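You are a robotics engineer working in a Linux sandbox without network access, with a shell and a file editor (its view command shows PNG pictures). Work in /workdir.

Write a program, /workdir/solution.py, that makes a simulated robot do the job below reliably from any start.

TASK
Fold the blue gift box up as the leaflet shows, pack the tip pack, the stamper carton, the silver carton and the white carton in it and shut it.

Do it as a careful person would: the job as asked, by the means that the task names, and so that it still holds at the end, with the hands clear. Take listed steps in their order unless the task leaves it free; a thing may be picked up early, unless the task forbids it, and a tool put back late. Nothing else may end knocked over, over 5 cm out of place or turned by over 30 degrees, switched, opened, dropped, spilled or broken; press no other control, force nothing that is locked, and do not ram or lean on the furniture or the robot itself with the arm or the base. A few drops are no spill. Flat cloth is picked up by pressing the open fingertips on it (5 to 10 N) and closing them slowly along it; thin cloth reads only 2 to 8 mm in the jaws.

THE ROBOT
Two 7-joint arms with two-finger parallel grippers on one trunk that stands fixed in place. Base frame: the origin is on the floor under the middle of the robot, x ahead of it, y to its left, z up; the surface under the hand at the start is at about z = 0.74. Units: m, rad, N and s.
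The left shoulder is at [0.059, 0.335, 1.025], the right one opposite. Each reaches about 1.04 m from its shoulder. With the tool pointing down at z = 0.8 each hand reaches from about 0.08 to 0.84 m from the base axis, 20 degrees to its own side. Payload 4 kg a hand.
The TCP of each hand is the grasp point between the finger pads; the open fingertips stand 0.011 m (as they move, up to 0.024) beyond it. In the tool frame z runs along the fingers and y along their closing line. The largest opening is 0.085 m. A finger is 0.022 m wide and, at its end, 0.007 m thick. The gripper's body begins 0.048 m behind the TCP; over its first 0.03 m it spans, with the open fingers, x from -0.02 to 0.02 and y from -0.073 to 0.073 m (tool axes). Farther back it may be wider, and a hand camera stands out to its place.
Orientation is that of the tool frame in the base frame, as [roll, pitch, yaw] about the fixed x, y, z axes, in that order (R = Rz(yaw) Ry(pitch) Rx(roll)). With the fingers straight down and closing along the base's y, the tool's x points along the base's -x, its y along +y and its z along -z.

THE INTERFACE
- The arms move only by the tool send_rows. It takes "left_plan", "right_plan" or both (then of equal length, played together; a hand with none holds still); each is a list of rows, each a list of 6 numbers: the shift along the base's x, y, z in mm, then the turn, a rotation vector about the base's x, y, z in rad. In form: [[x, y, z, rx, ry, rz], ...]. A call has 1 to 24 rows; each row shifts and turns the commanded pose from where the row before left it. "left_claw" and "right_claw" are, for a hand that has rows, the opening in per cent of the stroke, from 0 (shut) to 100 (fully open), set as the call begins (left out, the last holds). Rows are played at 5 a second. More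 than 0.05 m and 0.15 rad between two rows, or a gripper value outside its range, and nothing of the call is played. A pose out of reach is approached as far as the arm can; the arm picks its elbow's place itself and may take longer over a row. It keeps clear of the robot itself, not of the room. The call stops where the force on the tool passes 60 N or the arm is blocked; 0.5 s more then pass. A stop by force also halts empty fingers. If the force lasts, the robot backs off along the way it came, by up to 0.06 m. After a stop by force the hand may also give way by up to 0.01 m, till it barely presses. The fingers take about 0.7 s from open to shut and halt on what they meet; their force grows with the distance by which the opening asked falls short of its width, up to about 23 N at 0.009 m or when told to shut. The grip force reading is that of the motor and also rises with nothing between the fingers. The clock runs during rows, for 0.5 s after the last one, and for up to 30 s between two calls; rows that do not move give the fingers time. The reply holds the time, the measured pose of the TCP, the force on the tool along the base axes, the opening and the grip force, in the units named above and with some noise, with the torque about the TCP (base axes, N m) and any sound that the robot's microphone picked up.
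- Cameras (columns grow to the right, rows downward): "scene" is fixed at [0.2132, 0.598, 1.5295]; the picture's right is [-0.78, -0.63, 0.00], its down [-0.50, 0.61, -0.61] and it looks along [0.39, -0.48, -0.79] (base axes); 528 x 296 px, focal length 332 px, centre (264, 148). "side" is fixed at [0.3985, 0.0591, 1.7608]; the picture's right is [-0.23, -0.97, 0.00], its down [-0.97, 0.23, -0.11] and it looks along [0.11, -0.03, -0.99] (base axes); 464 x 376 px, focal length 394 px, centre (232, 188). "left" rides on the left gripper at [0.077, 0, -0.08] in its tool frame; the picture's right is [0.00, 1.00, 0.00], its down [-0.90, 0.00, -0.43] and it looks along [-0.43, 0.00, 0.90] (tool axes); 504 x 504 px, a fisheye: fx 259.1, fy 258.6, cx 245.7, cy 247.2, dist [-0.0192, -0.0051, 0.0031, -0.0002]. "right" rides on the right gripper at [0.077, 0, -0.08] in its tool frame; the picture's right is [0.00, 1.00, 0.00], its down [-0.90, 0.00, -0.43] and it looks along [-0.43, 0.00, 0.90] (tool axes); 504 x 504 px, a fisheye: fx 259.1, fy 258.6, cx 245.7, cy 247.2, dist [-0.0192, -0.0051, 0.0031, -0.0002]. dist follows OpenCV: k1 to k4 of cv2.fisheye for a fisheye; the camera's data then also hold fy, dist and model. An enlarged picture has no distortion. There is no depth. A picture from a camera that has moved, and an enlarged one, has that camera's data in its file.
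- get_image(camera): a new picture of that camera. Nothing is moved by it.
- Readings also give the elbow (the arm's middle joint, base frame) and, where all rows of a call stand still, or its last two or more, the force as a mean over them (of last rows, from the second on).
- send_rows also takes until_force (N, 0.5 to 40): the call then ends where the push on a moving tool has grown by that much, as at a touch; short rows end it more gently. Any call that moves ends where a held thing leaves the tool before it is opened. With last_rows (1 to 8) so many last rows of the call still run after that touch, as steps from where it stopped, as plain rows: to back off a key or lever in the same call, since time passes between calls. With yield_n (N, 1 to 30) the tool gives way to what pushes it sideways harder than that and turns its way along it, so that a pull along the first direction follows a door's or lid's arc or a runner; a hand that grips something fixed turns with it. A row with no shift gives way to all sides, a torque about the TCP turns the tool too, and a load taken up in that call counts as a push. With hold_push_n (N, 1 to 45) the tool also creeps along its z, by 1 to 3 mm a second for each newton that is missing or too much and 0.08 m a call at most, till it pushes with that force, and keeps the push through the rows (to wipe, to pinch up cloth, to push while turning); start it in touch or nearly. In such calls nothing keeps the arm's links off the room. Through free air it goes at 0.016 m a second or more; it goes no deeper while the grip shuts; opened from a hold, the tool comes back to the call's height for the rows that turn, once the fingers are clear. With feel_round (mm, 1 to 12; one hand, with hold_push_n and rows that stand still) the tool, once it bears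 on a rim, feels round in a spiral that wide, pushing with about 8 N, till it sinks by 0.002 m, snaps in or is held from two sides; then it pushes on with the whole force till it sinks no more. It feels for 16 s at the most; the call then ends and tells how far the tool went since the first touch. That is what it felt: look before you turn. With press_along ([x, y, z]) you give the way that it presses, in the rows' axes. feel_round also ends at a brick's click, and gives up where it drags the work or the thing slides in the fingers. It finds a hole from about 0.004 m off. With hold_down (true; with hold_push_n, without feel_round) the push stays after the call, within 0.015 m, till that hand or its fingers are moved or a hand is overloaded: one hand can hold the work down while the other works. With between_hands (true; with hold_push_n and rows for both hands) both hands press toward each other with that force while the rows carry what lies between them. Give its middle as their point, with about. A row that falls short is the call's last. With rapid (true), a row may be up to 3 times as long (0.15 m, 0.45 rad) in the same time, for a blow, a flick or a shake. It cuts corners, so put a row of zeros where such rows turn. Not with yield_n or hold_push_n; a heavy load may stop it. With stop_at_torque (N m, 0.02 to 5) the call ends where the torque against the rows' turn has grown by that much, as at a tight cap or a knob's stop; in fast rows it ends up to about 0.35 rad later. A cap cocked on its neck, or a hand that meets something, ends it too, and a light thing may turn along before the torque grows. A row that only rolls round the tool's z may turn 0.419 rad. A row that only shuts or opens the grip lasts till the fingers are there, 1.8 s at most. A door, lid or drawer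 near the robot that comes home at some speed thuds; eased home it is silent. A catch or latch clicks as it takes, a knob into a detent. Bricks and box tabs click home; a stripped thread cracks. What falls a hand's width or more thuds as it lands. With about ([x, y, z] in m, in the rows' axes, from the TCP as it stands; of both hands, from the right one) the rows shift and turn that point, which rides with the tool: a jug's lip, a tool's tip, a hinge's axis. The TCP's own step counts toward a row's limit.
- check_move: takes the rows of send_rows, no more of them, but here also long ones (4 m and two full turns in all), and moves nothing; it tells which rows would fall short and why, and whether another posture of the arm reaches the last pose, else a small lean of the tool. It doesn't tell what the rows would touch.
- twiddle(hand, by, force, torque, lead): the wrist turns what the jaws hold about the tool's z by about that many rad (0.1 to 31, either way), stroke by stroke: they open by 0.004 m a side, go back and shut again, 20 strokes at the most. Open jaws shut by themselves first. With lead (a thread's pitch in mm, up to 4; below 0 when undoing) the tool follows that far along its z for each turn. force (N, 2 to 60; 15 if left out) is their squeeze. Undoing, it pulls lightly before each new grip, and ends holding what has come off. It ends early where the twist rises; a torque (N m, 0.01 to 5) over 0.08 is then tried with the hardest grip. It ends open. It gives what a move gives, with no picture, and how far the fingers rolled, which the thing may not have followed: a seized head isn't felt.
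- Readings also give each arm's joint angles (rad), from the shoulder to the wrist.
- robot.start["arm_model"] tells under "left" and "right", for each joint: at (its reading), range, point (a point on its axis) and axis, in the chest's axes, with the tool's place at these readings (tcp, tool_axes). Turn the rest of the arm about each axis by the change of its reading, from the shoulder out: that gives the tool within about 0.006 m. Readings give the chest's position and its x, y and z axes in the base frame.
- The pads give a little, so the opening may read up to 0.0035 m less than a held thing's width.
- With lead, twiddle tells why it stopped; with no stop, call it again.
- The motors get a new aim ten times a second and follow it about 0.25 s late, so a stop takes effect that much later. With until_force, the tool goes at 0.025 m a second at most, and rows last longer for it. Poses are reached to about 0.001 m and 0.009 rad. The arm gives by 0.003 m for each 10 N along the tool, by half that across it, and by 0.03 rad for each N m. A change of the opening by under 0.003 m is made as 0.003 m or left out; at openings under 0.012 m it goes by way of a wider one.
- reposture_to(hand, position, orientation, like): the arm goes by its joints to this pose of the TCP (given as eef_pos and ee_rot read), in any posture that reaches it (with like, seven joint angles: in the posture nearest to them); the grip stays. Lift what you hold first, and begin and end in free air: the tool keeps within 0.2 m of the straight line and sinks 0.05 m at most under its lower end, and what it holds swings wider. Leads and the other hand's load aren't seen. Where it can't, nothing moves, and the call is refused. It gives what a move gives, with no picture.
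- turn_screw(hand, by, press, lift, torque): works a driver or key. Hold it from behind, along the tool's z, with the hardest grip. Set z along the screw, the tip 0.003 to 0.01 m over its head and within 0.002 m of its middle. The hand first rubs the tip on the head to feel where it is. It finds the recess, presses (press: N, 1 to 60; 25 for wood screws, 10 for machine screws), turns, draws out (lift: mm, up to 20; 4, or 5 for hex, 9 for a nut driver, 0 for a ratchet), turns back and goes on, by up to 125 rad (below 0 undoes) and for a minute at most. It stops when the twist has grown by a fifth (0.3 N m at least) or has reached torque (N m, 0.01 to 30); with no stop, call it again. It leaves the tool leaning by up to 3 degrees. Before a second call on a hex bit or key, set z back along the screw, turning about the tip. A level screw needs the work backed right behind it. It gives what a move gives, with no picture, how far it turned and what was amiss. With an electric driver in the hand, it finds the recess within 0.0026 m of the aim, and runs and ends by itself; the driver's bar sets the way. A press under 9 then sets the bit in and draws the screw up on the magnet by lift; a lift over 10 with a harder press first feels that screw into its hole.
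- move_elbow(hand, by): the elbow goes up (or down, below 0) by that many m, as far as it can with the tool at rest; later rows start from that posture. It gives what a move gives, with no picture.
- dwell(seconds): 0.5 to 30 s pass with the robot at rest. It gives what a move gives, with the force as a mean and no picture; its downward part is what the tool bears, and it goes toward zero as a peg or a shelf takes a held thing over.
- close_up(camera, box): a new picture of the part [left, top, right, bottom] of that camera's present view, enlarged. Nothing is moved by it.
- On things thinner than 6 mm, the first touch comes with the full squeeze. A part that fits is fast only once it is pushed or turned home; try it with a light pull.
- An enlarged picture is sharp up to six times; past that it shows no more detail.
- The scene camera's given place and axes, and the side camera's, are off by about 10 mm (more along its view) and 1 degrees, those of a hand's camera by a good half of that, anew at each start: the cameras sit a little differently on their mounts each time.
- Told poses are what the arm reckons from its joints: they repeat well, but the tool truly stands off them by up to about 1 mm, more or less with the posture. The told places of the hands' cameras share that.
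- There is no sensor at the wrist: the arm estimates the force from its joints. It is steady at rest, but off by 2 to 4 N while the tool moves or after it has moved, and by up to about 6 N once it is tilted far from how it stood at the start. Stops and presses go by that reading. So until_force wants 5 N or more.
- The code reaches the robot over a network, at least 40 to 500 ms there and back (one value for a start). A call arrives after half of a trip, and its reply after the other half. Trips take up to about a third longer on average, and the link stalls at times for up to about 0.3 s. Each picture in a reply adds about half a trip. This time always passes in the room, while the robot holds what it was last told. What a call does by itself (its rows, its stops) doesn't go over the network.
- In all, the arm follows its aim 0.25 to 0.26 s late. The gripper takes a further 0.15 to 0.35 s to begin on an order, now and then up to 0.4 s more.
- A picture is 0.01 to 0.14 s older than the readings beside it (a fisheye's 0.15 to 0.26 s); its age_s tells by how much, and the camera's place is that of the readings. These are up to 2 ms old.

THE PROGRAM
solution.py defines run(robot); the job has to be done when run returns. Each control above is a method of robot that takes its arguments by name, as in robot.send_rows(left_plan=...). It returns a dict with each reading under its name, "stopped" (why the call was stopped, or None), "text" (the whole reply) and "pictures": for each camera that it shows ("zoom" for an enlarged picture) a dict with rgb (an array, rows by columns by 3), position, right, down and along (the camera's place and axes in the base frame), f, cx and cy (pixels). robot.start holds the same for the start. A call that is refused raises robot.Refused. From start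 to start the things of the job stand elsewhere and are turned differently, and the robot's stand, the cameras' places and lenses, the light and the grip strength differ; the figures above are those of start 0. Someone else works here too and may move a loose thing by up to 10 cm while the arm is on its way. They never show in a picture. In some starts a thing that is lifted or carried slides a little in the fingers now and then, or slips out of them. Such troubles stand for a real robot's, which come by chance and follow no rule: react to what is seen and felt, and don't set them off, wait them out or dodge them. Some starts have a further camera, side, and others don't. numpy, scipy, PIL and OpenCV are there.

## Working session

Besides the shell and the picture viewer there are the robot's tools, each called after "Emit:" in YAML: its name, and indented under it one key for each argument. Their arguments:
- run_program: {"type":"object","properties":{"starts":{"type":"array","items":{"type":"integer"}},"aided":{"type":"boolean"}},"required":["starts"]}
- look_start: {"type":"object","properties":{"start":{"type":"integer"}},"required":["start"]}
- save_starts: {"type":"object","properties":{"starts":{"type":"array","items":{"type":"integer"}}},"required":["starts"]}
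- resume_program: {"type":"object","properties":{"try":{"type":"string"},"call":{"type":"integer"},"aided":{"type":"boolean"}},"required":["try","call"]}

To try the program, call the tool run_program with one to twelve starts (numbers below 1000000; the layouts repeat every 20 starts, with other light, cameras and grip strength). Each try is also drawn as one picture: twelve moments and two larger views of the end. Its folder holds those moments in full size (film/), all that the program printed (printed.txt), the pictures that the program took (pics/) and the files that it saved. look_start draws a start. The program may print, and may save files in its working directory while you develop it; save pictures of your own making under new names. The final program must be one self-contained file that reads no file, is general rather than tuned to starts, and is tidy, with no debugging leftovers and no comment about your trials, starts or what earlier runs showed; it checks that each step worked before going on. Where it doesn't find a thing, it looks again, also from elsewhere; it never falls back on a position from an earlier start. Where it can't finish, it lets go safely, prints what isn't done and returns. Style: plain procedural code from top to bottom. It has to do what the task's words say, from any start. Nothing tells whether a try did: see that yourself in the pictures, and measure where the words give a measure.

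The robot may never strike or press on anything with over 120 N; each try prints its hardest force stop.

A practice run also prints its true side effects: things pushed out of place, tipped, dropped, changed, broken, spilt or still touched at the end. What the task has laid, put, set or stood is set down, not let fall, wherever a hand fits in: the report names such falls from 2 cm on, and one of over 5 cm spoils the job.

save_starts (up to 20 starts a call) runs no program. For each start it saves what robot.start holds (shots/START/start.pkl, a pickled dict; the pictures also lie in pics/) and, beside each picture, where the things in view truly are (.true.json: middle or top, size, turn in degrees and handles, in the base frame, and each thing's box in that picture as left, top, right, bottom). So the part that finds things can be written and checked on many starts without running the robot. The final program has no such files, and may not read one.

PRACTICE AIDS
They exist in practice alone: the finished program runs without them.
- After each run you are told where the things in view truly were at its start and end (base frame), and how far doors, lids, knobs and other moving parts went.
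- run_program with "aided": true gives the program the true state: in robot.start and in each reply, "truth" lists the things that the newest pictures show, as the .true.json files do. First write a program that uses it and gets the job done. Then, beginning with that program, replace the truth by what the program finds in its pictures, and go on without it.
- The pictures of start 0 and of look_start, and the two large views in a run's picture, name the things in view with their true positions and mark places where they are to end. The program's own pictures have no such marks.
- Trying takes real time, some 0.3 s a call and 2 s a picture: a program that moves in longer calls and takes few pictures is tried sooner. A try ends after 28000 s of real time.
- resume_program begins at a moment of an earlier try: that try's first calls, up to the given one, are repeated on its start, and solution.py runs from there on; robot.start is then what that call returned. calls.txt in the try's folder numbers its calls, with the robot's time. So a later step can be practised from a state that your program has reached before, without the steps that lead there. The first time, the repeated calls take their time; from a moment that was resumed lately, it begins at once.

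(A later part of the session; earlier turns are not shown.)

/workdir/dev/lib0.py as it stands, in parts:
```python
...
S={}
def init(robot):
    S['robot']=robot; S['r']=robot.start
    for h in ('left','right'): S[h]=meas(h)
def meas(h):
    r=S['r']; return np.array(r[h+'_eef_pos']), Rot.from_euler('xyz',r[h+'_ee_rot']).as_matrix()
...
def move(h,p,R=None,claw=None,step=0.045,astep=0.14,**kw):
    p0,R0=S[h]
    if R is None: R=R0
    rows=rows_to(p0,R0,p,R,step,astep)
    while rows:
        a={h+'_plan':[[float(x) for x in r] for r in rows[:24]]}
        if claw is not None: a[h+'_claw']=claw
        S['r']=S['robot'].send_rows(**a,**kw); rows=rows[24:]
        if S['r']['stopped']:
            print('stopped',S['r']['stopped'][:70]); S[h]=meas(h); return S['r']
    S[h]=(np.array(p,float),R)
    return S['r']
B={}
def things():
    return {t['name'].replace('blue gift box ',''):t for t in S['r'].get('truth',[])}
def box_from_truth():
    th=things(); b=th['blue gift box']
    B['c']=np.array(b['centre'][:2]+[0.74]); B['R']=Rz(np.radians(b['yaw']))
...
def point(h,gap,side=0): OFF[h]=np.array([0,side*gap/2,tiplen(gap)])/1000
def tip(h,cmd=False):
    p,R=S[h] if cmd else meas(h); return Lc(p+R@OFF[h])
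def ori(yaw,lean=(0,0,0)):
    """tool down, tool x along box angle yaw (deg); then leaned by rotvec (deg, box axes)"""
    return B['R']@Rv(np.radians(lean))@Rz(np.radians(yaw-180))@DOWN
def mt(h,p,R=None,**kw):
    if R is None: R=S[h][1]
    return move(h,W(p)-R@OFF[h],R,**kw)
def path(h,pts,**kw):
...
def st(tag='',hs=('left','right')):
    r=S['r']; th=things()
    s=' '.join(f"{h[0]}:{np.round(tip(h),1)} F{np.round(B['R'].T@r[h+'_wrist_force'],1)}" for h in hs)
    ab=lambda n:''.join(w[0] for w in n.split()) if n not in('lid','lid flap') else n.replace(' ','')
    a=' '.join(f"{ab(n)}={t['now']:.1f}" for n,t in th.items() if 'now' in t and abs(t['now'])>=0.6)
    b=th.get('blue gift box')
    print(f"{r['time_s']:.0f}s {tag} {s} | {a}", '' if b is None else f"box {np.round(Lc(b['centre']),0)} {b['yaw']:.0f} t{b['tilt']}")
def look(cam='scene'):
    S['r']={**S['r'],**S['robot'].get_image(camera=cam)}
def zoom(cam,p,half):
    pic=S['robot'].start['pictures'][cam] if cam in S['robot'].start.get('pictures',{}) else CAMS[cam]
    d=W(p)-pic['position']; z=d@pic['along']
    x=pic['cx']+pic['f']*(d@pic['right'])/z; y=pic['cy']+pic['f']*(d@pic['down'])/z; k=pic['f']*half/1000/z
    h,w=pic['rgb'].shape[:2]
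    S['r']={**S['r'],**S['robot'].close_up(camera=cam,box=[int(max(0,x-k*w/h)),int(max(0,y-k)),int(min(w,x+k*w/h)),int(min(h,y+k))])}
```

Emit:
run_program:
  starts: [3]
  aided: true

```text
start 3: the program ran to its end; ended at 71 s after 57 calls; force stops 0; side effects: gift box is still touched; picture: runs/010_start3/film.png
truly, at the start (base frame, m): blue gift box middle [0.437, 0.119, 0.741], turned -67.0 degrees; tip pack middle [0.661, -0.232, 0.756], turned 62.0 degrees; blue gift box inside top [0.439, 0.12, 0.743], turned -67.0 degrees; stamper carton middle [0.595, -0.202, 0.76], turned 65.0 degrees; silver carton middle [0.533, -0.173, 0.759], turned 63.0 degrees; white carton middle [0.475, -0.146, 0.759], turned 64.0 degrees; blue gift box back wall middle [0.521, 0.154, 0.741], turned to -0.0 degrees (shut 90.0, open 0.0); blue gift box left back ear middle [0.48, 0.251, 0.741], turned to 0.0 degrees (shut 90.0, open 0.0); blue gift box left lid wing middle [0.566, 0.275, 0.741], turned to 0.0 degrees (shut 90.0, open 0.0); blue gift box lid middle [0.6, 0.186, 0.741], turned to -0.0 degrees (shut 90.0, open 0.0); cream parts board middle [0.566, -0.188, 0.744], turned 65.0 degrees; blue gift box left side middle [0.397, 0.217, 0.741], turned to -0.0 degrees (shut 90.0, open 0.0); blue gift box right back ear middle [0.561, 0.056, 0.741], turned to 0.0 degrees (shut 90.0, open 0.0); blue gift box right lid wing middle [0.639, 0.1, 0.741], turned to 0.0 degrees (shut 90.0, open 0.0); blue gift box lid flap middle [0.675, 0.217, 0.741], turned to -0.0 degrees (shut 90.0, open 0.0); blue gift box right side middle [0.478, 0.021, 0.741], turned to -0.0 degrees (shut 90.0, open 0.0)
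truly, at the end (base frame, m): blue gift box middle [0.438, 0.118, 0.741], turned -67.0 degrees; tip pack middle [0.661, -0.232, 0.756], turned 62.0 degrees; blue gift box inside top [0.44, 0.119, 0.743], turned -67.0 degrees; stamper carton middle [0.595, -0.202, 0.76], turned 65.0 degrees; silver carton middle [0.533, -0.173, 0.759], turned 63.0 degrees; white carton middle [0.475, -0.146, 0.759], turned 64.0 degrees; blue gift box left side middle [0.397, 0.216, 0.742], turned to 0.2 degrees (shut 90.0, open 0.0); blue gift box right side middle [0.478, 0.021, 0.743], turned to 2.6 degrees (shut 90.0, open 0.0); blue gift box left back ear middle [0.481, 0.25, 0.742], turned to 0.1 degrees (shut 90.0, open 0.0); blue gift box left front ear middle [0.312, 0.18, 0.742], turned to 0.0 degrees (shut 90.0, open 0.0); blue gift box front wall middle [0.354, 0.084, 0.742], turned to 0.0 degrees (shut 90.0, open 0.0); blue gift box back wall middle [0.522, 0.153, 0.741], turned to 0.1 degrees (shut 90.0, open 0.0); blue gift box right front ear middle [0.393, -0.015, 0.743], turned to -0.0 degrees (shut 90.0, open 0.0); blue gift box right back ear middle [0.562, 0.056, 0.743], turned to 0.0 degrees (shut 90.0, open 0.0); blue gift box wall top middle [0.329, 0.073, 0.742], turned to -0.0 degrees (shut 90.0, open 0.0); blue gift box inner wall middle [0.304, 0.063, 0.742], turned to -0.0 degrees (shut 90.0, open 0.0)
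truly, parts that move: blue gift box back wall turns from 90 (shut) to 0 (open) degrees: -0 at the start, -0 to 0.1 on the way, 0.1 at the end; blue gift box left back ear turns from 90 (shut) to 0 (open) degrees: 0 at the start, 0 to 0.1 on the way, 0.1 at the end; blue gift box left lid wing turns from 90 (shut) to 0 (open) degrees: 0 at the start, 0 to 0 on the way, 0 at the end; blue gift box lid turns from 90 (shut) to 0 (open) degrees: -0 at the start, -0 to -0 on the way, -0 at the end; blue gift box left side turns from 90 (shut) to 0 (open) degrees: -0 at the start, -0 to 0.2 on the way, 0.2 at the end; blue gift box right back ear turns from 90 (shut) to 0 (open) degrees: 0 at the start, 0 to 0 on the way, 0 at the end; blue gift box right lid wing turns from 90 (shut) to 0 (open) degrees: 0 at the start, 0 to 0 on the way, 0 at the end; blue gift box lid flap turns from 90 (shut) to 0 (open) degrees: -0 at the start, -0 to -0 on the way, -0 at the end
 F[ 0.9 -1.5  0.8] |  box [0. 0. 1.] -67 t0
19s rel l:[-59.8  -0.1   3.2] F[-6.2 -4.  30.3] r:[134.5   2.2  60. ] F[ 0.7 -1.2  1.2] |  box [0. 0. 1.] -67 t0
stopped stopped in row 1 (right hand): the force on the tool changed by as muc
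24s touch r:[135.1   2.5   0.9] F[ 1.4 -0.9  1. ] |  box [0. 0. 1.] -67 t0
26s edge r:[129.2  -1.4   0.9] F[ 6.5 -1.1  4.3] |  box [0. 1. 1.] -67 t0
27s 10 r:[128.5  -1.4   6.8] F[7.  0.2 0. ] | rs=7.3 box [0. 1. 1.] -67 t0
28s 20 r:[122.7  -1.6  15.8] F[ 2.3 -0.8  1.4] |  box [0. 1. 1.] -67 t0
29s 30 r:[121.1  -0.2  24. ] F[ 1.6 -0.7 -0.3] |  box [0. 1. 1.] -67 t0
31s 45 r:[114.8  -0.5  33.7] F[ 0.5 -1.5  0.3] |  box [0. 1. 1.] -67 t0
32s rel l:[-59.6  -0.    3.3] F[-5.7 -4.  30.3] r:[135.4  -0.9  59.8] F[ 0.7 -1.1 -0.1] |  box [0. 1. 1.] -67 t0
stopped stopped in row 1 (right hand): the force on the tool changed by as muc
35s touch r:[135.2  -0.5   0.8] F[-0.1 -1.3  2.1] |  box [0. 1. 1.] -67 t0
37s edge r:[129.1  -0.1   0.8] F[6.9 0.  3.7] |  box [1. 1. 1.] -67 t0
38s 10 r:[128.8   0.    6.8] F[ 7.7 -0.   0.3] | rs=6.9 box [0. 1. 1.] -67 t0
40s 20 r:[126.6  -0.1  15.3] F[7.1 1.1 0.1] | rs=17.5 box [0. 1. 1.] -67 t0
41s 30 r:[119.    0.   23.6] F[ 0.5 -0.6  1.4] | rs=2.6 box [0. 1. 1.] -67 t0
42s 45 r:[113.7  -0.7  34.3] F[ 0.  -0.7  1.8] | rs=2.6 box [0. 1. 1.] -67 t0
43s rel l:[-59.7   0.    3.3] F[-5.4 -3.8 30. ] r:[134.4  -0.2  59.8] F[-0.5 -1.3  1.8] | rs=2.6 box [0. 1. 1.] -67 t0
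44s 60 l:[-59.6  -0.    3.3] F[-5.5 -3.8 30.4] r:[103.8  -0.3  35.6] F[ 2.  -0.7  0. ] | rs=2.6 box [1. 1. 1.] -67 t0
46s at60 r:[102.   -1.   36.1] F[ 1.2 -0.8 -0.5] | rs=2.6 box [1. 1. 1.] -67 t0
48s back r:[120.4  -0.6   7.8] F[ 0.3 -0.9  0.4] | rs=2.6 box [1. 1. 1.] -67 t0
51s at75 r:[93.1 -0.5 40.4] F[ 0.2 -0.2  0. ] | rs=2.6 box [1. 1. 1.] -67 t0
53s back r:[118.4  -0.5  18.4] F[ 0.1 -1.7  0.4] | rs=2.6 box [1. 1. 1.] -67 t0
55s at90 r:[82.8 -0.1 41.7] F[ 1.  -0.7  0.6] | rs=2.6 box [1. 1. 1.] -67 t0
58s back r:[112.9  -0.9  26.8] F[ 1.  -0.4  1.4] | rs=2.6 box [1. 1. 1.] -67 t0
60s at110 r:[68.5 -0.1 38.8] F[-0.1 -1.4  2. ] | rs=2.6 box [1. 1. 1.] -67 t0
62s back r:[102.7  -0.4  36.5] F[-0.1 -1.   0.3] | rs=2.6 box [1. 1. 1.] -67 t0
64s at130 r:[56.8 -1.1 32. ] F[ 0.3 -1.2  0.6] | rs=2.6 box [1. 1. 1.] -67 t0
67s back r:[89.  -0.8 41.6] F[-0.6 -0.4  1.5] | rs=2.6 box [1. 1. 1.] -67 t0
69s at150 r:[52.4  1.2 22.3] F[8.5 0.4 3.5] | rs=2.6 box [1. 1. 1.] -67 t0
71s back r:[75.5 -1.  42.3] F[ 0.4 -0.2  0.1] | rs=2.6 box [1. 1. 1.] -67 t0
```

```bash
cd /workdir; grep -v stopped runs/010*/printed.txt | head -14
```

```text
0s  l:[-49.8  94.7 211.7] F[0. 0. 0.] r:[398.2 -82.  214.6] F[0. 0. 0.] |  box [0. 0. 1.] -67 t0
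6s hold l:[-60.1  -0.2   3.2] F[-6.2 -4.3 30.1] r:[398.2 -82.4 214.8] F[0.  0.  0.5] |  box [0. 0. 1.] -67 t0
11s touch r:[134.9  -1.4   0.5] F[ 0.5 -2.4  1.4] |  box [0. 0. 1.] -67 t0
13s edge r:[129.1   0.7   0.4] F[ 4.8 -1.4  3.4] |  box [0. 0. 1.] -67 t0
14s 10 r:[128.7   1.    6.3] F[ 4.7 -0.6 -0.7] | rs=6.9 box [0. 0. 1.] -67 t0
15s 20 r:[122.8   0.5  15.5] F[ 0.7 -1.4  0.9] |  box [0. 0. 1.] -67 t0
16s 30 r:[121.1   0.8  23.8] F[ 0.8 -1.2  1. ] |  box [0. 0. 1.] -67 t0
18s 45 r:[114.7   1.3  34.1] F[ 0.9 -1.5  0.8] |  box [0. 0. 1.] -67 t0
19s rel l:[-59.8  -0.1   3.2] F[-6.2 -4.  30.3] r:[134.5   2.2  60. ] F[ 0.7 -1.2  1.2] |  box [0. 0. 1.] -67 t0
24s touch r:[135.1   2.5   0.9] F[ 1.4 -0.9  1. ] |  box [0. 0. 1.] -67 t0
26s edge r:[129.2  -1.4   0.9] F[ 6.5 -1.1  4.3] |  box [0. 1. 1.] -67 t0
27s 10 r:[128.5  -1.4   6.8] F[7.  0.2 0. ] | rs=7.3 box [0. 1. 1.] -67 t0
28s 20 r:[122.7  -1.6  15.8] F[ 2.3 -0.8  1.4] |  box [0. 1. 1.] -67 t0
29s 30 r:[121.1  -0.2  24. ] F[ 1.6 -0.7 -0.3] |  box [0. 1. 1.] -67 t0
```

```bash
cd /workdir; python3 - <<'E'
s=open('/workdir/dev/lib0.py').read()
s=s.replace("""            print('stopped',S['r']['stopped'][:70]); S[h]=meas(h); return S['r']""",
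"""            d=np.array(p)-p0; m=meas(h)[0]
            if 'as much as was asked' in S['r']['stopped']: S[h]=(p0+d*((m-p0)@d)/(d@d),R)
            else: print('stopped',S['r']['stopped']); S[h]=meas(h)
            return S['r']""")
s=s.replace("""    s=' '.join(f"{h[0]}:{np.round(tip(h),1)} F""","""    s=' '.join(f"{h[0]}:{np.round(tip(h),1)} e{np.round(tip(h)-tip(h,True),1)} r{np.round(np.degrees(B['R'].T@Rot.from_matrix(meas(h)[1]@S[h][1].T).as_rotvec()),1)} g{r[h+'_finger_gap']*1000:.1f} F""")
open('/workdir/dev/lib0.py','w').write(s)
E
cat > dev/e2.py <<'E'
def run(robot):
    init(robot); box_from_truth()
    mt('left',[-75,0,60],ori(-90,(0,-30,0)),claw=0)
    mt('left',[-75,0,10])
    mt('left',[-75,0,-5],until_force=6)
    S['r']=robot.send_rows(left_plan=[[0]*6]*8,hold_push_n=35,hold_down=True,press_along=[0,0,-1]); st('hold',['left'])
    for pre,tl in ((8,3),(8,3),(12,3)):
        RR=ori(-90,(0,tl,0))
        side=np.sign((B['R'].T@RR)[0,1]); point('right',85,side)
        mt('right',[135,0,60],RR,claw=100); mt('right',[135,0,6])
        mt('right',[135,0,-5],until_force=6); st('touch',['right'])
        z=tip('right')[2]
        mt('right',[135,0,z-1])
        mt('right',[130-pre,0,z-1],step=0.003); zoom('scene',[60,0,20],110);st('edge',['right'])
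        r=48-pre; a0=0
        for a1 in (10,20,30,45):
            path('right',[[82+r*np.cos(a),0,z-1+(48-pre/2)*np.sin(a)] for a in np.radians(np.linspace(a0,a1,4)[1:])]); st(f'{a1}',['right']); a0=a1
        if things()['right side']['now']>30: break
        mt('right',[135,0,60]); st('rel',[])
    else: return
    zoom('scene',[60,0,20],110)
    arc=lambda a,b,r=40:path('right',[[81.5+r*np.cos(b)+1.5*np.sin(b),0,1.5+r*np.sin(b)] for b in np.radians(np.linspace(a,b,8))])
    for a in (60,75,90,110,130):
        arc(50,a); st(f'at{a}',['right'])
        arc(a,a-50); zoom('scene',[60,0,20],110); st(f'back',['right'])
E
cat dev/lib0.py dev/e2.py > solution.py
```

```text
(no output)
```

Emit:
run_program:
  starts: [3]
  aided: true

```text
start 3: the program ran to its end; ended at 41 s after 30 calls; force stops 0; side effects: gift box is still touched; gift box right side is still touched; gift box left side is still touched; picture: runs/011_start3/film.png
truly, at the start (base frame, m): blue gift box middle [0.437, 0.119, 0.741], turned -67.0 degrees; tip pack middle [0.661, -0.232, 0.756], turned 62.0 degrees; blue gift box inside top [0.439, 0.12, 0.743], turned -67.0 degrees; stamper carton middle [0.595, -0.202, 0.76], turned 65.0 degrees; silver carton middle [0.533, -0.173, 0.759], turned 63.0 degrees; white carton middle [0.475, -0.146, 0.759], turned 64.0 degrees; blue gift box back wall middle [0.521, 0.154, 0.741], turned to -0.0 degrees (shut 90.0, open 0.0); blue gift box left back ear middle [0.48, 0.251, 0.741], turned to 0.0 degrees (shut 90.0, open 0.0); blue gift box left lid wing middle [0.566, 0.275, 0.741], turned to 0.0 degrees (shut 90.0, open 0.0); blue gift box lid middle [0.6, 0.186, 0.741], turned to -0.0 degrees (shut 90.0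, open 0.0); cream parts board middle [0.566, -0.188, 0.744], turned 65.0 degrees; blue gift box left side middle [0.397, 0.217, 0.741], turned to -0.0 degrees (shut 90.0, open 0.0); blue gift box right back ear middle [0.561, 0.056, 0.741], turned to 0.0 degrees (shut 90.0, open 0.0); blue gift box right lid wing middle [0.639, 0.1, 0.741], turned to 0.0 degrees (shut 90.0, open 0.0); blue gift box lid flap middle [0.675, 0.217, 0.741], turned to -0.0 degrees (shut 90.0, open 0.0); blue gift box right side middle [0.478, 0.021, 0.741], turned to -0.0 degrees (shut 90.0, open 0.0)
truly, at the end (base frame, m): blue gift box middle [0.438, 0.119, 0.742], turned -67.0 degrees; tip pack middle [0.661, -0.232, 0.756], turned 62.0 degrees; blue gift box inside top [0.439, 0.119, 0.743], turned -67.0 degrees; stamper carton middle [0.595, -0.202, 0.76], turned 65.0 degrees; silver carton middle [0.533, -0.173, 0.759], turned 63.0 degrees; white carton middle [0.475, -0.146, 0.759], turned 64.0 degrees; blue gift box left side middle [0.397, 0.216, 0.742], turned to 1.1 degrees (shut 90.0, open 0.0); blue gift box right side middle [0.471, 0.04, 0.766], turned to 81.2 degrees (shut 90.0, open 0.0); blue gift box left back ear middle [0.48, 0.251, 0.742], turned to 0.1 degrees (shut 90.0, open 0.0); blue gift box left front ear middle [0.312, 0.18, 0.742], turned to 0.1 degrees (shut 90.0, open 0.0); blue gift box right back ear middle [0.554, 0.075, 0.765], turned to 0.0 degrees (shut 90.0, open 0.0); blue gift box right front ear middle [0.386, 0.004, 0.765], turned to -0.2 degrees (shut 90.0, open 0.0); blue gift box front wall middle [0.354, 0.083, 0.742], turned to 0.4 degrees (shut 90.0, open 0.0); blue gift box back wall middle [0.522, 0.154, 0.742], turned to 0.2 degrees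 (shut 90.0, open 0.0); blue gift box wall top middle [0.329, 0.073, 0.742], turned to -0.0 degrees (shut 90.0, open 0.0); blue gift box inner wall middle [0.304, 0.063, 0.742], turned to -0.0 degrees (shut 90.0, open 0.0)
truly, parts that move: blue gift box back wall turns from 90 (shut) to 0 (open) degrees: -0 at the start, -0 to 1 on the way, 0.2 at the end; blue gift box left back ear turns from 90 (shut) to 0 (open) degrees: 0 at the start, 0 to 0.1 on the way, 0.1 at the end; blue gift box left lid wing turns from 90 (shut) to 0 (open) degrees: 0 at the start, 0 to 0 on the way, 0 at the end; blue gift box lid turns from 90 (shut) to 0 (open) degrees: -0 at the start, -0 to -0 on the way, -0 at the end; blue gift box left side turns from 90 (shut) to 0 (open) degrees: -0 at the start, -0 to 3 on the way, 1.1 at the end; blue gift box right back ear turns from 90 (shut) to 0 (open) degrees: 0 at the start, 0 to 0 on the way, 0 at the end; blue gift box right lid wing turns from 90 (shut) to 0 (open) degrees: 0 at the start, 0 to 0 on the way, 0 at the end; blue gift box lid flap turns from 90 (shut) to 0 (open) degrees: -0 at the start, -0 to -0 on the way, -0 at the end
6s hold l:[-75.5   0.5   3.3] e[-0.5  0.5 -1.4] r[ 0.4 -0.9 -0.4] g0.0 F[-7.7 -4.8 36.5] |  box [0. 0. 1.] -68 t0
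11s touch r:[133.9  -0.4   0.5] e[-1.1 -0.4  0.2] r[ 0.  -0.2  0. ] g85.1 F[-0.3 -2.   2.4] |  box [0. 0. 1.] -67 t0
13s edge r:[129.   -0.4   0.3] e[ 7.  -0.4  0.8] r[-0.1 -0.8 -0.4] g85.7 F[ 9.2 -1.4  4. ] |  box [0. 0. 1.] -67 t0
15s 10 r:[128.8  -0.4   5.4] e[ 7.4 -0.4 -1.7] r[-0.2 -0.7 -0.4] g85.7 F[ 9.9 -0.7  0.8] | rs=4.6 box [0. 0. 2.] -67 t0
16s 20 r:[128.4  -0.4  12.4] e[ 8.8 -0.4 -2.1] r[-0.2 -0.7 -0.4] g85.7 F[11.1 -0.7 -0.1] | rs=6.7 ls=1.9 bw=0.7 box [0. 0. 4.] -67 t2
17s 30 r:[127.4  -0.7  19.4] e[10.7 -0.7 -2.1] r[-0.3 -0.9 -0.5] g85.7 F[12.8 -1.4  0.8] | rs=10.6 ls=3.0 bw=1.0 box [0. 0. 6.] -67 t3
18s 45 r:[117.7  -0.3  30.9] e[ 7.4 -0.3  0.3] r[-0.1 -0.9 -0.5] g85.7 F[10.9 -2.8  5.3] | ls=1.2 rs=39.9 fw=0.6 box [0. 0. 1.] -67 t0
21s at60 r:[109.8   0.   38.5] e[7.  0.  2.4] r[-0.1 -1.1 -0.5] g85.7 F[10.  -3.1  8.1] | ls=1.1 rs=53.1 fw=0.6 box [0. 0. 1.] -67 t0
23s back r:[128.   -0.2   9.1] e[ 6.8 -0.2  0.7] r[-0.1 -0.8 -0.5] g85.7 F[ 9.4 -0.8  4. ] | rs=10.3 ls=1.1 fw=0.6 box [0. 1. 1.] -67 t0
25s at75 r:[98.7  0.2 44.9] e[5.4 0.2 4.8] r[-0.  -1.2 -0.5] g85.7 F[ 8.4 -3.   8.7] | ls=1.1 rs=68.4 fw=0.6 box [0. 1. 1.] -67 t0
27s back r:[124.8  -0.2  19.6] e[ 6.4 -0.2  1.2] r[-0.  -0.9 -0.3] g85.1 F[ 9.2 -0.4  4.3] | ls=1.1 rs=23.5 fw=0.6 box [0. 1. 1.] -67 t0
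30s at90 r:[85.   0.4 47. ] e[2.  0.4 5.5] r[ 0.1 -1.  -0.3] g85.7 F[ 4.7 -4.3  9.6] | ls=1.1 rs=87.3 fw=0.6 box [0. 1. 1.] -67 t0
32s back r:[113.7  -0.3  26.5] e[ 0.6 -0.3 -0.7] r[-0.1 -0.1  0. ] g85.1 F[ 1.4 -1.3  1. ] | ls=1.1 rs=48.9 fw=0.6 box [0. 1. 1.] -67 t0
34s at110 r:[70.7  0.1 38.3] e[ 1.5  0.1 -0.8] r[ 0.  -0.2  0. ] g85.1 F[4.  0.9 0.4] | ls=1.1 rs=107.5 fw=0.6 box [0. 1. 2.] -67 t0
36s back r:[103.4  -0.2  35.6] e[ 0.6 -0.2 -0.5] r[ 0.  -0.1  0. ] g85.1 F[0.4 0.1 1.9] | ls=1.1 rs=64.3 fw=0.6 box [0. 1. 1.] -67 t0
39s at130 r:[57.5 -0.  32.5] e[ 0.6 -0.   0.3] r[-0.  -0.3 -0.1] g85.1 F[ 3.4 -1.2  3.6] | ls=1.1 rs=128.9 box [0. 1. 1.] -67 t0
41s back r:[90.3  0.1 40.6] e[ 0.4  0.1 -0.3] r[-0.  0.  0.] g85.1 F[ 0.7 -0.9  1.2] | ls=1.1 rs=81.2 box [0. 1. 2.] -67 t0
```

```bash
cd /workdir; grep -v stopped runs/011*/printed.txt | head -8
```

```text
6s hold l:[-75.5   0.5   3.3] e[-0.5  0.5 -1.4] r[ 0.4 -0.9 -0.4] g0.0 F[-7.7 -4.8 36.5] |  box [0. 0. 1.] -68 t0
11s touch r:[133.9  -0.4   0.5] e[-1.1 -0.4  0.2] r[ 0.  -0.2  0. ] g85.1 F[-0.3 -2.   2.4] |  box [0. 0. 1.] -67 t0
13s edge r:[129.   -0.4   0.3] e[ 7.  -0.4  0.8] r[-0.1 -0.8 -0.4] g85.7 F[ 9.2 -1.4  4. ] |  box [0. 0. 1.] -67 t0
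15s 10 r:[128.8  -0.4   5.4] e[ 7.4 -0.4 -1.7] r[-0.2 -0.7 -0.4] g85.7 F[ 9.9 -0.7  0.8] | rs=4.6 box [0. 0. 2.] -67 t0
16s 20 r:[128.4  -0.4  12.4] e[ 8.8 -0.4 -2.1] r[-0.2 -0.7 -0.4] g85.7 F[11.1 -0.7 -0.1] | rs=6.7 ls=1.9 bw=0.7 box [0. 0. 4.] -67 t2
17s 30 r:[127.4  -0.7  19.4] e[10.7 -0.7 -2.1] r[-0.3 -0.9 -0.5] g85.7 F[12.8 -1.4  0.8] | rs=10.6 ls=3.0 bw=1.0 box [0. 0. 6.] -67 t3
18s 45 r:[117.7  -0.3  30.9] e[ 7.4 -0.3  0.3] r[-0.1 -0.9 -0.5] g85.7 F[10.9 -2.8  5.3] | ls=1.2 rs=39.9 fw=0.6 box [0. 0. 1.] -67 t0
21s at60 r:[109.8   0.   38.5] e[7.  0.  2.4] r[-0.1 -1.1 -0.5] g85.7 F[10.  -3.1  8.1] | ls=1.1 rs=53.1 fw=0.6 box [0. 0. 1.] -67 t0
```

```bash
cd /workdir
cat > dev/e2.py <<'E'
def run(robot):
    init(robot); box_from_truth()
    # drag test
    point('left',85,0)
    mt('left',[0,40,30],ori(-90),claw=100); mt('left',[0,40,8]); mt('left',[0,40,-5],until_force=6); st('t',['left']); look()
    S['r']=robot.send_rows(left_plan=[[0]*6]*3+[[0,10,0,0,0,0]]*4,hold_push_n=6); st('drag y40',['left'])
    S['r']=robot.send_rows(left_plan=[[0]*6]*1+[[0,0,0,0,0,0.07]]*5,hold_push_n=6); st('turn 20',['left'])
    S['r']=robot.send_rows(left_plan=[[0]*6]*1+[[0,0,0,0,0,-0.07]]*5,hold_push_n=3); st('turn -20',['left'])
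    S['left']=meas('left'); move('left',S['left'][0]+[0,0,0.05],claw=0); look(); box_from_truth(); point('left',0)
    mt('left',[-30,92,60],ori(-90,(-15,-25,0)),claw=0)
    mt('left',[-30,92,10])
    mt('left',[-30,92,-5],until_force=6)
    S['r']=robot.send_rows(left_plan=[[0]*6]*8,hold_push_n=35,hold_down=True,press_along=[0,0,-1]); st('hold',['left'])
    pre=9; v=-30
    RR=ori(-90,(0,3,0))
    side=np.sign((B['R'].T@RR)[0,1]); point('right',85,side)
    mt('right',[135,v,60],RR,claw=100); mt('right',[135,v,6])
    mt('right',[135,v,-5],until_force=6)
    z=tip('right')[2]
    mt('right',[135,v,z-1])
    mt('right',[130-pre,v,z-1],step=0.003); zoom('scene',[60,0,20],110);st('edge',['right'])
    r=48-pre
    path('right',[[82+r*np.cos(a),v,z-1+(48-pre/2)*np.sin(a)] for a in np.radians(np.linspace(0,60,13)[1:])]); st('60',['right'])
    arc=lambda a,b,r=37:path('right',[[81.5+r*np.cos(b)+1.5*np.sin(b),v,1.5+r*np.sin(b)] for b in np.radians(np.linspace(a,b,8))])
    b=60
    for a,t in ((90,0),(90,20),(90,0),(130,0),(150,0),(165,0),(175,0)):
        arc(b,a); st(f'at{a}',['right']); b=a-70
        if t: robot.dwell(seconds=t)
        arc(a,b); zoom('scene',[60,0,20],110); st(f'back',[])
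    S['r']=robot.dwell(seconds=30); st('30s later',[])
E
cat dev/lib0.py dev/e2.py > solution.py
```

```text
(no output)
```

Emit:
run_program:
  starts: [3]
  aided: true

```text
start 3: the program ran to its end; ended at 111 s after 43 calls; force stops 0; side effects: gift box back is still touched; picture: runs/012_start3/film.png
truly, at the start (base frame, m): blue gift box middle [0.437, 0.119, 0.741], turned -67.0 degrees; tip pack middle [0.661, -0.232, 0.756], turned 62.0 degrees; blue gift box inside top [0.439, 0.12, 0.743], turned -67.0 degrees; stamper carton middle [0.595, -0.202, 0.76], turned 65.0 degrees; silver carton middle [0.533, -0.173, 0.759], turned 63.0 degrees; white carton middle [0.475, -0.146, 0.759], turned 64.0 degrees; blue gift box back wall middle [0.521, 0.154, 0.741], turned to -0.0 degrees (shut 90.0, open 0.0); blue gift box left back ear middle [0.48, 0.251, 0.741], turned to 0.0 degrees (shut 90.0, open 0.0); blue gift box left lid wing middle [0.566, 0.275, 0.741], turned to 0.0 degrees (shut 90.0, open 0.0); blue gift box lid middle [0.6, 0.186, 0.741], turned to -0.0 degrees (shut 90.0, open 0.0); cream parts board middle [0.566, -0.188, 0.744], turned 65.0 degrees; blue gift box left side middle [0.397, 0.217, 0.741], turned to -0.0 degrees (shut 90.0, open 0.0); blue gift box right back ear middle [0.561, 0.056, 0.741], turned to 0.0 degrees (shut 90.0, open 0.0); blue gift box right lid wing middle [0.639, 0.1, 0.741], turned to 0.0 degrees (shut 90.0, open 0.0); blue gift box lid flap middle [0.675, 0.217, 0.741], turned to -0.0 degrees (shut 90.0, open 0.0); blue gift box right side middle [0.478, 0.021, 0.741], turned to -0.0 degrees (shut 90.0, open 0.0)
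truly, at the end (base frame, m): blue gift box middle [0.441, 0.143, 0.741], turned -69.0 degrees; tip pack middle [0.661, -0.232, 0.756], turned 62.0 degrees; blue gift box inside top [0.442, 0.143, 0.743], turned -69.0 degrees; stamper carton middle [0.595, -0.202, 0.76], turned 65.0 degrees; silver carton middle [0.533, -0.173, 0.759], turned 63.0 degrees; white carton middle [0.475, -0.146, 0.759], turned 64.0 degrees; blue gift box back wall middle [0.526, 0.175, 0.741], turned to -0.1 degrees (shut 90.0, open 0.0); blue gift box left back ear middle [0.488, 0.273, 0.742], turned to 1.2 degrees (shut 90.0, open 0.0); blue gift box front wall middle [0.356, 0.111, 0.742], turned to -0.0 degrees (shut 90.0, open 0.0); blue gift box right side middle [0.478, 0.044, 0.744], turned to 7.0 degrees (shut 90.0, open 0.0); blue gift box lid middle [0.606, 0.205, 0.742], turned to 0.9 degrees (shut 90.0, open 0.0); blue gift box left lid wing middle [0.575, 0.295, 0.742], turned to 0.1 degrees (shut 90.0, open 0.0); blue gift box wall top middle [0.33, 0.101, 0.742], turned to 0.0 degrees (shut 90.0, open 0.0); blue gift box right front ear middle [0.392, 0.011, 0.744], turned to -0.0 degrees (shut 90.0, open 0.0); blue gift box left side middle [0.403, 0.242, 0.742], turned to 0.1 degrees (shut 90.0, open 0.0); blue gift box inner wall middle [0.305, 0.091, 0.742], turned to 0.0 degrees (shut 90.0, open 0.0)
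truly, parts that move: blue gift box back wall turns from 90 (shut) to 0 (open) degrees: -0 at the start, -0.1 to -0 on the way, -0.1 at the end; blue gift box left back ear turns from 90 (shut) to 0 (open) degrees: 0 at the start, 0 to 1.3 on the way, 1.2 at the end; blue gift box left lid wing turns from 90 (shut) to 0 (open) degrees: 0 at the start, 0 to 0.1 on the way, 0.1 at the end; blue gift box lid turns from 90 (shut) to 0 (open) degrees: -0 at the start, -0 to 0.9 on the way, 0.9 at the end; blue gift box left side turns from 90 (shut) to 0 (open) degrees: -0 at the start, -0 to 0.1 on the way, 0.1 at the end; blue gift box right back ear turns from 90 (shut) to 0 (open) degrees: 0 at the start, 0 to 1.3 on the way, 1.3 at the end; blue gift box right lid wing turns from 90 (shut) to 0 (open) degrees: 0 at the start, 0 to 0 on the way, 0 at the end; blue gift box lid flap turns from 90 (shut) to 0 (open) degrees: -0 at the start, -0 to -0 on the way, -0 at the end
4s t l:[ 0.1 39.6  3.3] e[ 0.1 -0.4  0. ] r[-0.1  0.   0.1] g85.1 F[-0.  -1.8  2. ] |  box [0. 0. 1.] -67 t0
6s drag y40 l:[-34.9  56.    3. ] e[-34.9  16.   -0.3] r[ 0.  -0.3  0. ] g85.7 F[ 5.4 -2.   4.5] |  box [-17.  11.   1.] -67 t0
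8s turn 20 l:[-37.1  56.9   2.6] e[-37.1  16.9  -0.7] r[ 0.1 -0.2 19.7] g86.1 F[-0.1  0.3  7.7] |  box [-17.  11.   1.] -67 t0
9s turn -20 l:[-37.4  56.1   3. ] e[-37.4  16.1  -0.3] r[ 0.1 -0.   0.3] g85.1 F[ 0.2 -0.2  2.7] |  box [-19.  11.   1.] -68 t0
16s hold l:[-30.   91.6   5.2] e[-0.  -0.4 -1.7] r[ 0.5 -0.4 -0.3] g0.0 F[-5.  -8.3 33.5] | lid=0.8 box [0. 0. 1.] -68 t0
24s edge r:[129.  -30.    0.3] e[ 8.  -0.   0.8] r[-0.1 -0.9 -0.2] g85.7 F[ 9.8 -2.   5.4] | lid=0.8 box [0. 0. 1.] -68 t0
27s 60 r:[101.3 -30.5  37.4] e[-0.2 -0.5  0.1] r[-0.   0.1  0.1] g85.1 F[ 1.5 -1.1 -0.4] | rs=6.9 lbe=1.3 lid=0.8 rbe=1.3 box [-2.  1.  1.] -69 t0
29s at90 r:[ 82.7 -30.4  37.7] e[-0.3 -0.4 -0.8] r[-0.   0.1  0.1] g85.1 F[ 1.5 -0.8 -0.2] | lbe=1.3 rs=6.9 lid=0.8 box [-2.  1.  1.] -69 t0
31s back  | rs=6.9 lbe=1.3 lid=0.8 rbe=1.3 box [-2.  1.  1.] -69 t0
34s at90 r:[ 82.8 -29.5  38. ] e[-0.2  0.5 -0.5] r[-0.   0.   0.1] g85.1 F[1.9 0.2 0.3] | lbe=1.3 rs=6.9 lid=0.8 box [-2.  1.  1.] -69 t0
56s back  | rs=6.9 lbe=1.3 lid=0.9 rbe=1.3 box [-2.  1.  1.] -69 t0
59s at90 r:[ 82.4 -30.7  38.6] e[-0.6 -0.7  0.1] r[-0.   0.   0.1] g85.1 F[ 0.4 -0.8  1.1] | lbe=1.3 rs=6.9 lid=0.9 box [-2.  1.  1.] -69 t0
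61s back  | rs=6.9 lbe=1.3 lid=0.9 rbe=1.3 box [-2.  1.  1.] -69 t0
63s at130 r:[ 58.6 -30.6  29.2] e[-0.2 -0.6 -0.6] r[-0.1  0.   0.1] g85.1 F[ 1.6 -1.9  0.6] | lbe=1.3 lid=0.9 rs=6.9 box [-2.  1.  1.] -69 t0
66s back  | rs=6.9 lbe=1.3 lid=0.9 rbe=1.3 box [-2.  1.  1.] -69 t0
68s at150 r:[ 49.5 -29.7  19.5] e[-0.7  0.3 -0.5] r[ 0.   0.1 -0. ] g85.1 F[ 1.6 -1.  -0.5] | lbe=1.3 lid=0.9 rs=6.9 box [-2.  1.  1.] -69 t0
70s back  | lbe=1.2 rs=6.9 lid=0.9 box [-2.  1.  1.] -69 t0
72s at165 r:[ 45.7 -30.3  10.3] e[-0.4 -0.3 -0.7] r[-0.1  0.   0.1] g85.1 F[ 1.3 -0.5  0.3] | lbe=1.2 lid=0.9 rs=6.9 box [-2.  1.  1.] -69 t0
75s back  | lbe=1.2 rs=7.0 lid=0.9 box [-2.  1.  1.] -69 t0
77s at175 r:[ 44.1 -30.4   4.1] e[-0.7 -0.4 -0.7] r[-0.   0.1  0.1] g85.1 F[-0.4 -1.5  0.6] | lbe=1.2 lid=0.9 rs=7.0 box [-2.  1.  1.] -69 t0
80s back  | lbe=1.2 rs=7.0 lid=0.9 box [-2.  1.  1.] -69 t0
110s 30s later  | lbe=1.2 rs=7.0 lid=0.9 box [-1.  2.  1.] -69 t0
```

```bash
cd /workdir; grep -v stopped runs/012*/printed.txt | head -8
```

```text
4s t l:[ 0.1 39.6  3.3] e[ 0.1 -0.4  0. ] r[-0.1  0.   0.1] g85.1 F[-0.  -1.8  2. ] |  box [0. 0. 1.] -67 t0
6s drag y40 l:[-34.9  56.    3. ] e[-34.9  16.   -0.3] r[ 0.  -0.3  0. ] g85.7 F[ 5.4 -2.   4.5] |  box [-17.  11.   1.] -67 t0
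8s turn 20 l:[-37.1  56.9   2.6] e[-37.1  16.9  -0.7] r[ 0.1 -0.2 19.7] g86.1 F[-0.1  0.3  7.7] |  box [-17.  11.   1.] -67 t0
9s turn -20 l:[-37.4  56.1   3. ] e[-37.4  16.1  -0.3] r[ 0.1 -0.   0.3] g85.1 F[ 0.2 -0.2  2.7] |  box [-19.  11.   1.] -68 t0
16s hold l:[-30.   91.6   5.2] e[-0.  -0.4 -1.7] r[ 0.5 -0.4 -0.3] g0.0 F[-5.  -8.3 33.5] | lid=0.8 box [0. 0. 1.] -68 t0
24s edge r:[129.  -30.    0.3] e[ 8.  -0.   0.8] r[-0.1 -0.9 -0.2] g85.7 F[ 9.8 -2.   5.4] | lid=0.8 box [0. 0. 1.] -68 t0
27s 60 r:[101.3 -30.5  37.4] e[-0.2 -0.5  0.1] r[-0.   0.1  0.1] g85.1 F[ 1.5 -1.1 -0.4] | rs=6.9 lbe=1.3 lid=0.8 rbe=1.3 box [-2.  1.  1.] -69 t0
29s at90 r:[ 82.7 -30.4  37.7] e[-0.3 -0.4 -0.8] r[-0.   0.1  0.1] g85.1 F[ 1.5 -0.8 -0.2] | lbe=1.3 rs=6.9 lid=0.8 box [-2.  1.  1.] -69 t0
```

```bash
cd /workdir
cat > dev/e2.py <<'E'
def hold(h,p,R,gap,n=35):
    point(h,gap,0)
    mt(h,[p[0],p[1],60],R,claw=gap/0.85); mt(h,[p[0],p[1],14]); mt(h,[p[0],p[1],-5],until_force=6)
    S['r']=S['robot'].send_rows(**{h+'_plan':[[0]*6]*8},hold_push_n=n,hold_down=True,press_along=[0,0,-1]); st('hold',[h])
def run(robot):
    init(robot); box_from_truth()
    mt('left',[-20,45,200],ori(0))
    hold('left',[-15,45],ori(90,(-30,0,0)),60)
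    pre=11; v=0
    RR=ori(-90,(0,3,0))
    side=np.sign((B['R'].T@RR)[0,1]); point('right',85,side)
    mt('right',[135,v,60],RR,claw=100); mt('right',[135,v,6])
    mt('right',[135,v,-5],until_force=6)
    z=tip('right')[2]
    mt('right',[135,v,z-1])
    mt('right',[130-pre,v,z-1],step=0.003); zoom('scene',[60,0,20],110);st('edge',['right'])
    r=48-pre
    for a0 in (0,20,40):
        path('right',[[82+r*np.cos(a),v,z-1+(48-pre/2)*np.sin(a)] for a in np.radians(np.linspace(a0,a0+20,5)[1:])]); st('up',['right'])
    if things()['right side']['now']<30: return
    arc=lambda a,b,r=36:path('right',[[81.5+r*np.cos(b)+1.5*np.sin(b),v,1.5+r*np.sin(b)] for b in np.radians(np.linspace(a,b,8))])
    b=60
    for a,t in ((90,0),(90,20),(90,0),(130,0),(145,0),(160,0),(172,0)):
        arc(b,a); st(f'at{a}',['right']); b=a-70
        if t: robot.dwell(seconds=t)
        arc(a,b); zoom('scene',[60,0,20],110); st(f'back',[])
    S['r']=robot.dwell(seconds=20); st('20s later',[])
E
cat dev/lib0.py dev/e2.py > solution.py
```

```text
(no output)
```

Emit:
run_program:
  starts: [3]
  aided: true

```text
start 3: the program ran to its end; ended at 98 s after 37 calls; force stops 0; side effects: gift box is still touched; gift box right side is still touched; picture: runs/013_start3/film.png
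truly, at the start (base frame, m): blue gift box middle [0.437, 0.119, 0.741], turned -67.0 degrees; tip pack middle [0.661, -0.232, 0.756], turned 62.0 degrees; blue gift box inside top [0.439, 0.12, 0.743], turned -67.0 degrees; stamper carton middle [0.595, -0.202, 0.76], turned 65.0 degrees; silver carton middle [0.533, -0.173, 0.759], turned 63.0 degrees; white carton middle [0.475, -0.146, 0.759], turned 64.0 degrees; blue gift box back wall middle [0.521, 0.154, 0.741], turned to -0.0 degrees (shut 90.0, open 0.0); blue gift box left back ear middle [0.48, 0.251, 0.741], turned to 0.0 degrees (shut 90.0, open 0.0); blue gift box left lid wing middle [0.566, 0.275, 0.741], turned to 0.0 degrees (shut 90.0, open 0.0); blue gift box lid middle [0.6, 0.186, 0.741], turned to -0.0 degrees (shut 90.0, open 0.0); cream parts board middle [0.566, -0.188, 0.744], turned 65.0 degrees; blue gift box left side middle [0.397, 0.217, 0.741], turned to -0.0 degrees (shut 90.0, open 0.0); blue gift box right back ear middle [0.561, 0.056, 0.741], turned to 0.0 degrees (shut 90.0, open 0.0); blue gift box right lid wing middle [0.639, 0.1, 0.741], turned to 0.0 degrees (shut 90.0, open 0.0); blue gift box lid flap middle [0.675, 0.217, 0.741], turned to -0.0 degrees (shut 90.0, open 0.0); blue gift box right side middle [0.478, 0.021, 0.741], turned to -0.0 degrees (shut 90.0, open 0.0)
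truly, at the end (base frame, m): blue gift box middle [0.439, 0.119, 0.741], turned -68.0 degrees; tip pack middle [0.661, -0.232, 0.756], turned 62.0 degrees; blue gift box inside top [0.44, 0.12, 0.743], turned -68.0 degrees; stamper carton middle [0.595, -0.202, 0.76], turned 65.0 degrees; silver carton middle [0.533, -0.173, 0.759], turned 63.0 degrees; white carton middle [0.475, -0.146, 0.759], turned 64.0 degrees; blue gift box back wall middle [0.522, 0.154, 0.741], turned to 0.3 degrees (shut 90.0, open 0.0); blue gift box right side middle [0.468, 0.049, 0.765], turned to 102.3 degrees (shut 90.0, open 0.0); blue gift box left back ear middle [0.482, 0.251, 0.742], turned to 0.3 degrees (shut 90.0, open 0.0); blue gift box right back ear middle [0.553, 0.077, 0.766], turned to -14.0 degrees (shut 90.0, open 0.0); blue gift box right front ear middle [0.386, 0.007, 0.767], turned to -14.0 degrees (shut 90.0, open 0.0); blue gift box front wall middle [0.355, 0.085, 0.742], turned to -0.0 degrees (shut 90.0, open 0.0); blue gift box left side middle [0.398, 0.217, 0.742], turned to 0.3 degrees (shut 90.0, open 0.0); blue gift box lid middle [0.602, 0.187, 0.742], turned to -0.1 degrees (shut 90.0, open 0.0); blue gift box wall top middle [0.329, 0.074, 0.742], turned to -0.0 degrees (shut 90.0, open 0.0); blue gift box left lid wing middle [0.568, 0.275, 0.742], turned to -0.0 degrees (shut 90.0, open 0.0)
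truly, parts that move: blue gift box back wall turns from 90 (shut) to 0 (open) degrees: -0 at the start, -0 to 0.3 on the way, 0.3 at the end; blue gift box left back ear turns from 90 (shut) to 0 (open) degrees: 0 at the start, 0 to 0.3 on the way, 0.3 at the end; blue gift box left lid wing turns from 90 (shut) to 0 (open) degrees: 0 at the start, 0 to 0 on the way, -0 at the end; blue gift box lid turns from 90 (shut) to 0 (open) degrees: -0 at the start, -0.1 to -0 on the way, -0.1 at the end; blue gift box left side turns from 90 (shut) to 0 (open) degrees: -0 at the start, -0 to 0.3 on the way, 0.3 at the end; blue gift box right back ear turns from 90 (shut) to 0 (open) degrees: 0 at the start, -23.7 to 0.2 on the way, -14 at the end; blue gift box right lid wing turns from 90 (shut) to 0 (open) degrees: 0 at the start, 0 to 0 on the way, -0 at the end; blue gift box lid flap turns from 90 (shut) to 0 (open) degrees: -0 at the start, -0 to -0 on the way, -0 at the end
12s hold l:[-14.   44.6   7.2] e[ 1.  -0.4 -1.6] r[-0.2  0.4 -0.2] g63.3 F[-2.4 -4.9 33.6] |  box [0. 0. 1.] -67 t0
19s edge r:[128.7   0.6   0.4] e[9.7 0.6 1.1] r[-0.1 -1.  -0.4] g85.7 F[12.4 -2.2  5.1] |  box [0. 0. 1.] -67 t0
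21s up r:[126.7   0.4  12.6] e[ 9.9  0.4 -1.2] r[-0.2 -0.8 -0.4] g85.7 F[11.4 -1.5  0.6] | rs=14.9 box [0. 0. 1.] -68 t0
22s up r:[119.6   0.5  27.6] e[9.2 0.5 1. ] r[-0.1 -1.  -0.4] g85.7 F[11.6 -0.8  4.1] | rs=34.8 box [0. 0. 1.] -68 t0
24s up r:[107.4   0.6  40. ] e[6.9 0.6 3.9] r[-0.  -1.1 -0.4] g85.7 F[10.4 -3.3  8.3] | rs=55.9 box [0. 0. 1.] -68 t0
26s at90 r:[85.5 -0.4 37.2] e[ 2.5 -0.4 -0.3] r[-0.2 -0.7 -0.1] g85.1 F[ 2.6 -1.2  0.8] | rs=85.8 box [0. 0. 1.] -68 t0
28s back  | rs=42.9 box [0. 0. 1.] -68 t0
30s at90 r:[84.5  0.5 37.9] e[1.5 0.5 0.4] r[ 0.  -0.2  0. ] g85.1 F[ 4.2 -3.2  0.9] | rs=86.6 box [0. 0. 1.] -68 t0
54s back  | rs=49.8 box [0. 1. 1.] -68 t0
56s at90 r:[83.5  0.4 38.1] e[0.5 0.4 0.6] r[ 0.  -0.2  0. ] g85.1 F[ 3.2 -1.2  2.8] | rs=88.7 box [0. 1. 1.] -68 t0
58s back  | rs=50.1 box [0. 1. 1.] -68 t0
61s at130 r:[59.3  0.4 31. ] e[-0.2  0.4  1.9] r[ 0.1 -0.3  0. ] g85.1 F[ 3.3 -0.7  2.4] | rs=127.2 box [0. 1. 1.] -68 t0
63s back  | rs=67.3 box [0. 1. 1.] -68 t0
66s at145 r:[55.5  0.7 26.6] e[2.6 0.7 4.5] r[ 0.2 -0.2 -0.5] g85.1 F[ 9.5 -2.7  8.4] | rs=136.2 rbe=-2.6 rfe=-2.6 box [0. 1. 1.] -68 t0
68s back  | rs=78.1 rbe=-1.0 rfe=-1.0 box [0. 1. 1.] -68 t0
70s at160 r:[53.5  1.  24.1] e[ 5.3  1.  10.3] r[ 0.4 -0.5 -1.1] g85.7 F[12.7 -5.4 18.3] | rs=141.3 rbe=-11.7 rfe=-11.7 box [0. 1. 1.] -68 t0
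72s back  | rs=90.1 rbe=-4.6 rfe=-4.6 box [0. 1. 1.] -68 t0
75s at172 r:[53.9  1.2 20.1] e[ 7.9  1.2 13.6] r[ 0.4 -1.1 -1.2] g86.1 F[16.4 -8.6 24.5] | rs=146.2 rbe=-23.7 rfe=-23.7 box [0. 1. 1.] -68 t0
77s back  | rs=101.8 rbe=-14.1 rfe=-14.1 box [0. 1. 1.] -68 t0
98s 20s later  | rs=102.3 rbe=-14.0 rfe=-14.0 box [1. 2. 1.] -68 t0
```

```bash
cd /workdir; cat runs/013*/printed.txt | head -5
```

```text
12s hold l:[-14.   44.6   7.2] e[ 1.  -0.4 -1.6] r[-0.2  0.4 -0.2] g63.3 F[-2.4 -4.9 33.6] |  box [0. 0. 1.] -67 t0
19s edge r:[128.7   0.6   0.4] e[9.7 0.6 1.1] r[-0.1 -1.  -0.4] g85.7 F[12.4 -2.2  5.1] |  box [0. 0. 1.] -67 t0
21s up r:[126.7   0.4  12.6] e[ 9.9  0.4 -1.2] r[-0.2 -0.8 -0.4] g85.7 F[11.4 -1.5  0.6] | rs=14.9 box [0. 0. 1.] -68 t0
22s up r:[119.6   0.5  27.6] e[9.2 0.5 1. ] r[-0.1 -1.  -0.4] g85.7 F[11.6 -0.8  4.1] | rs=34.8 box [0. 0. 1.] -68 t0
24s up r:[107.4   0.6  40. ] e[6.9 0.6 3.9] r[-0.  -1.1 -0.4] g85.7 F[10.4 -3.3  8.3] | rs=55.9 box [0. 0. 1.] -68 t0
```

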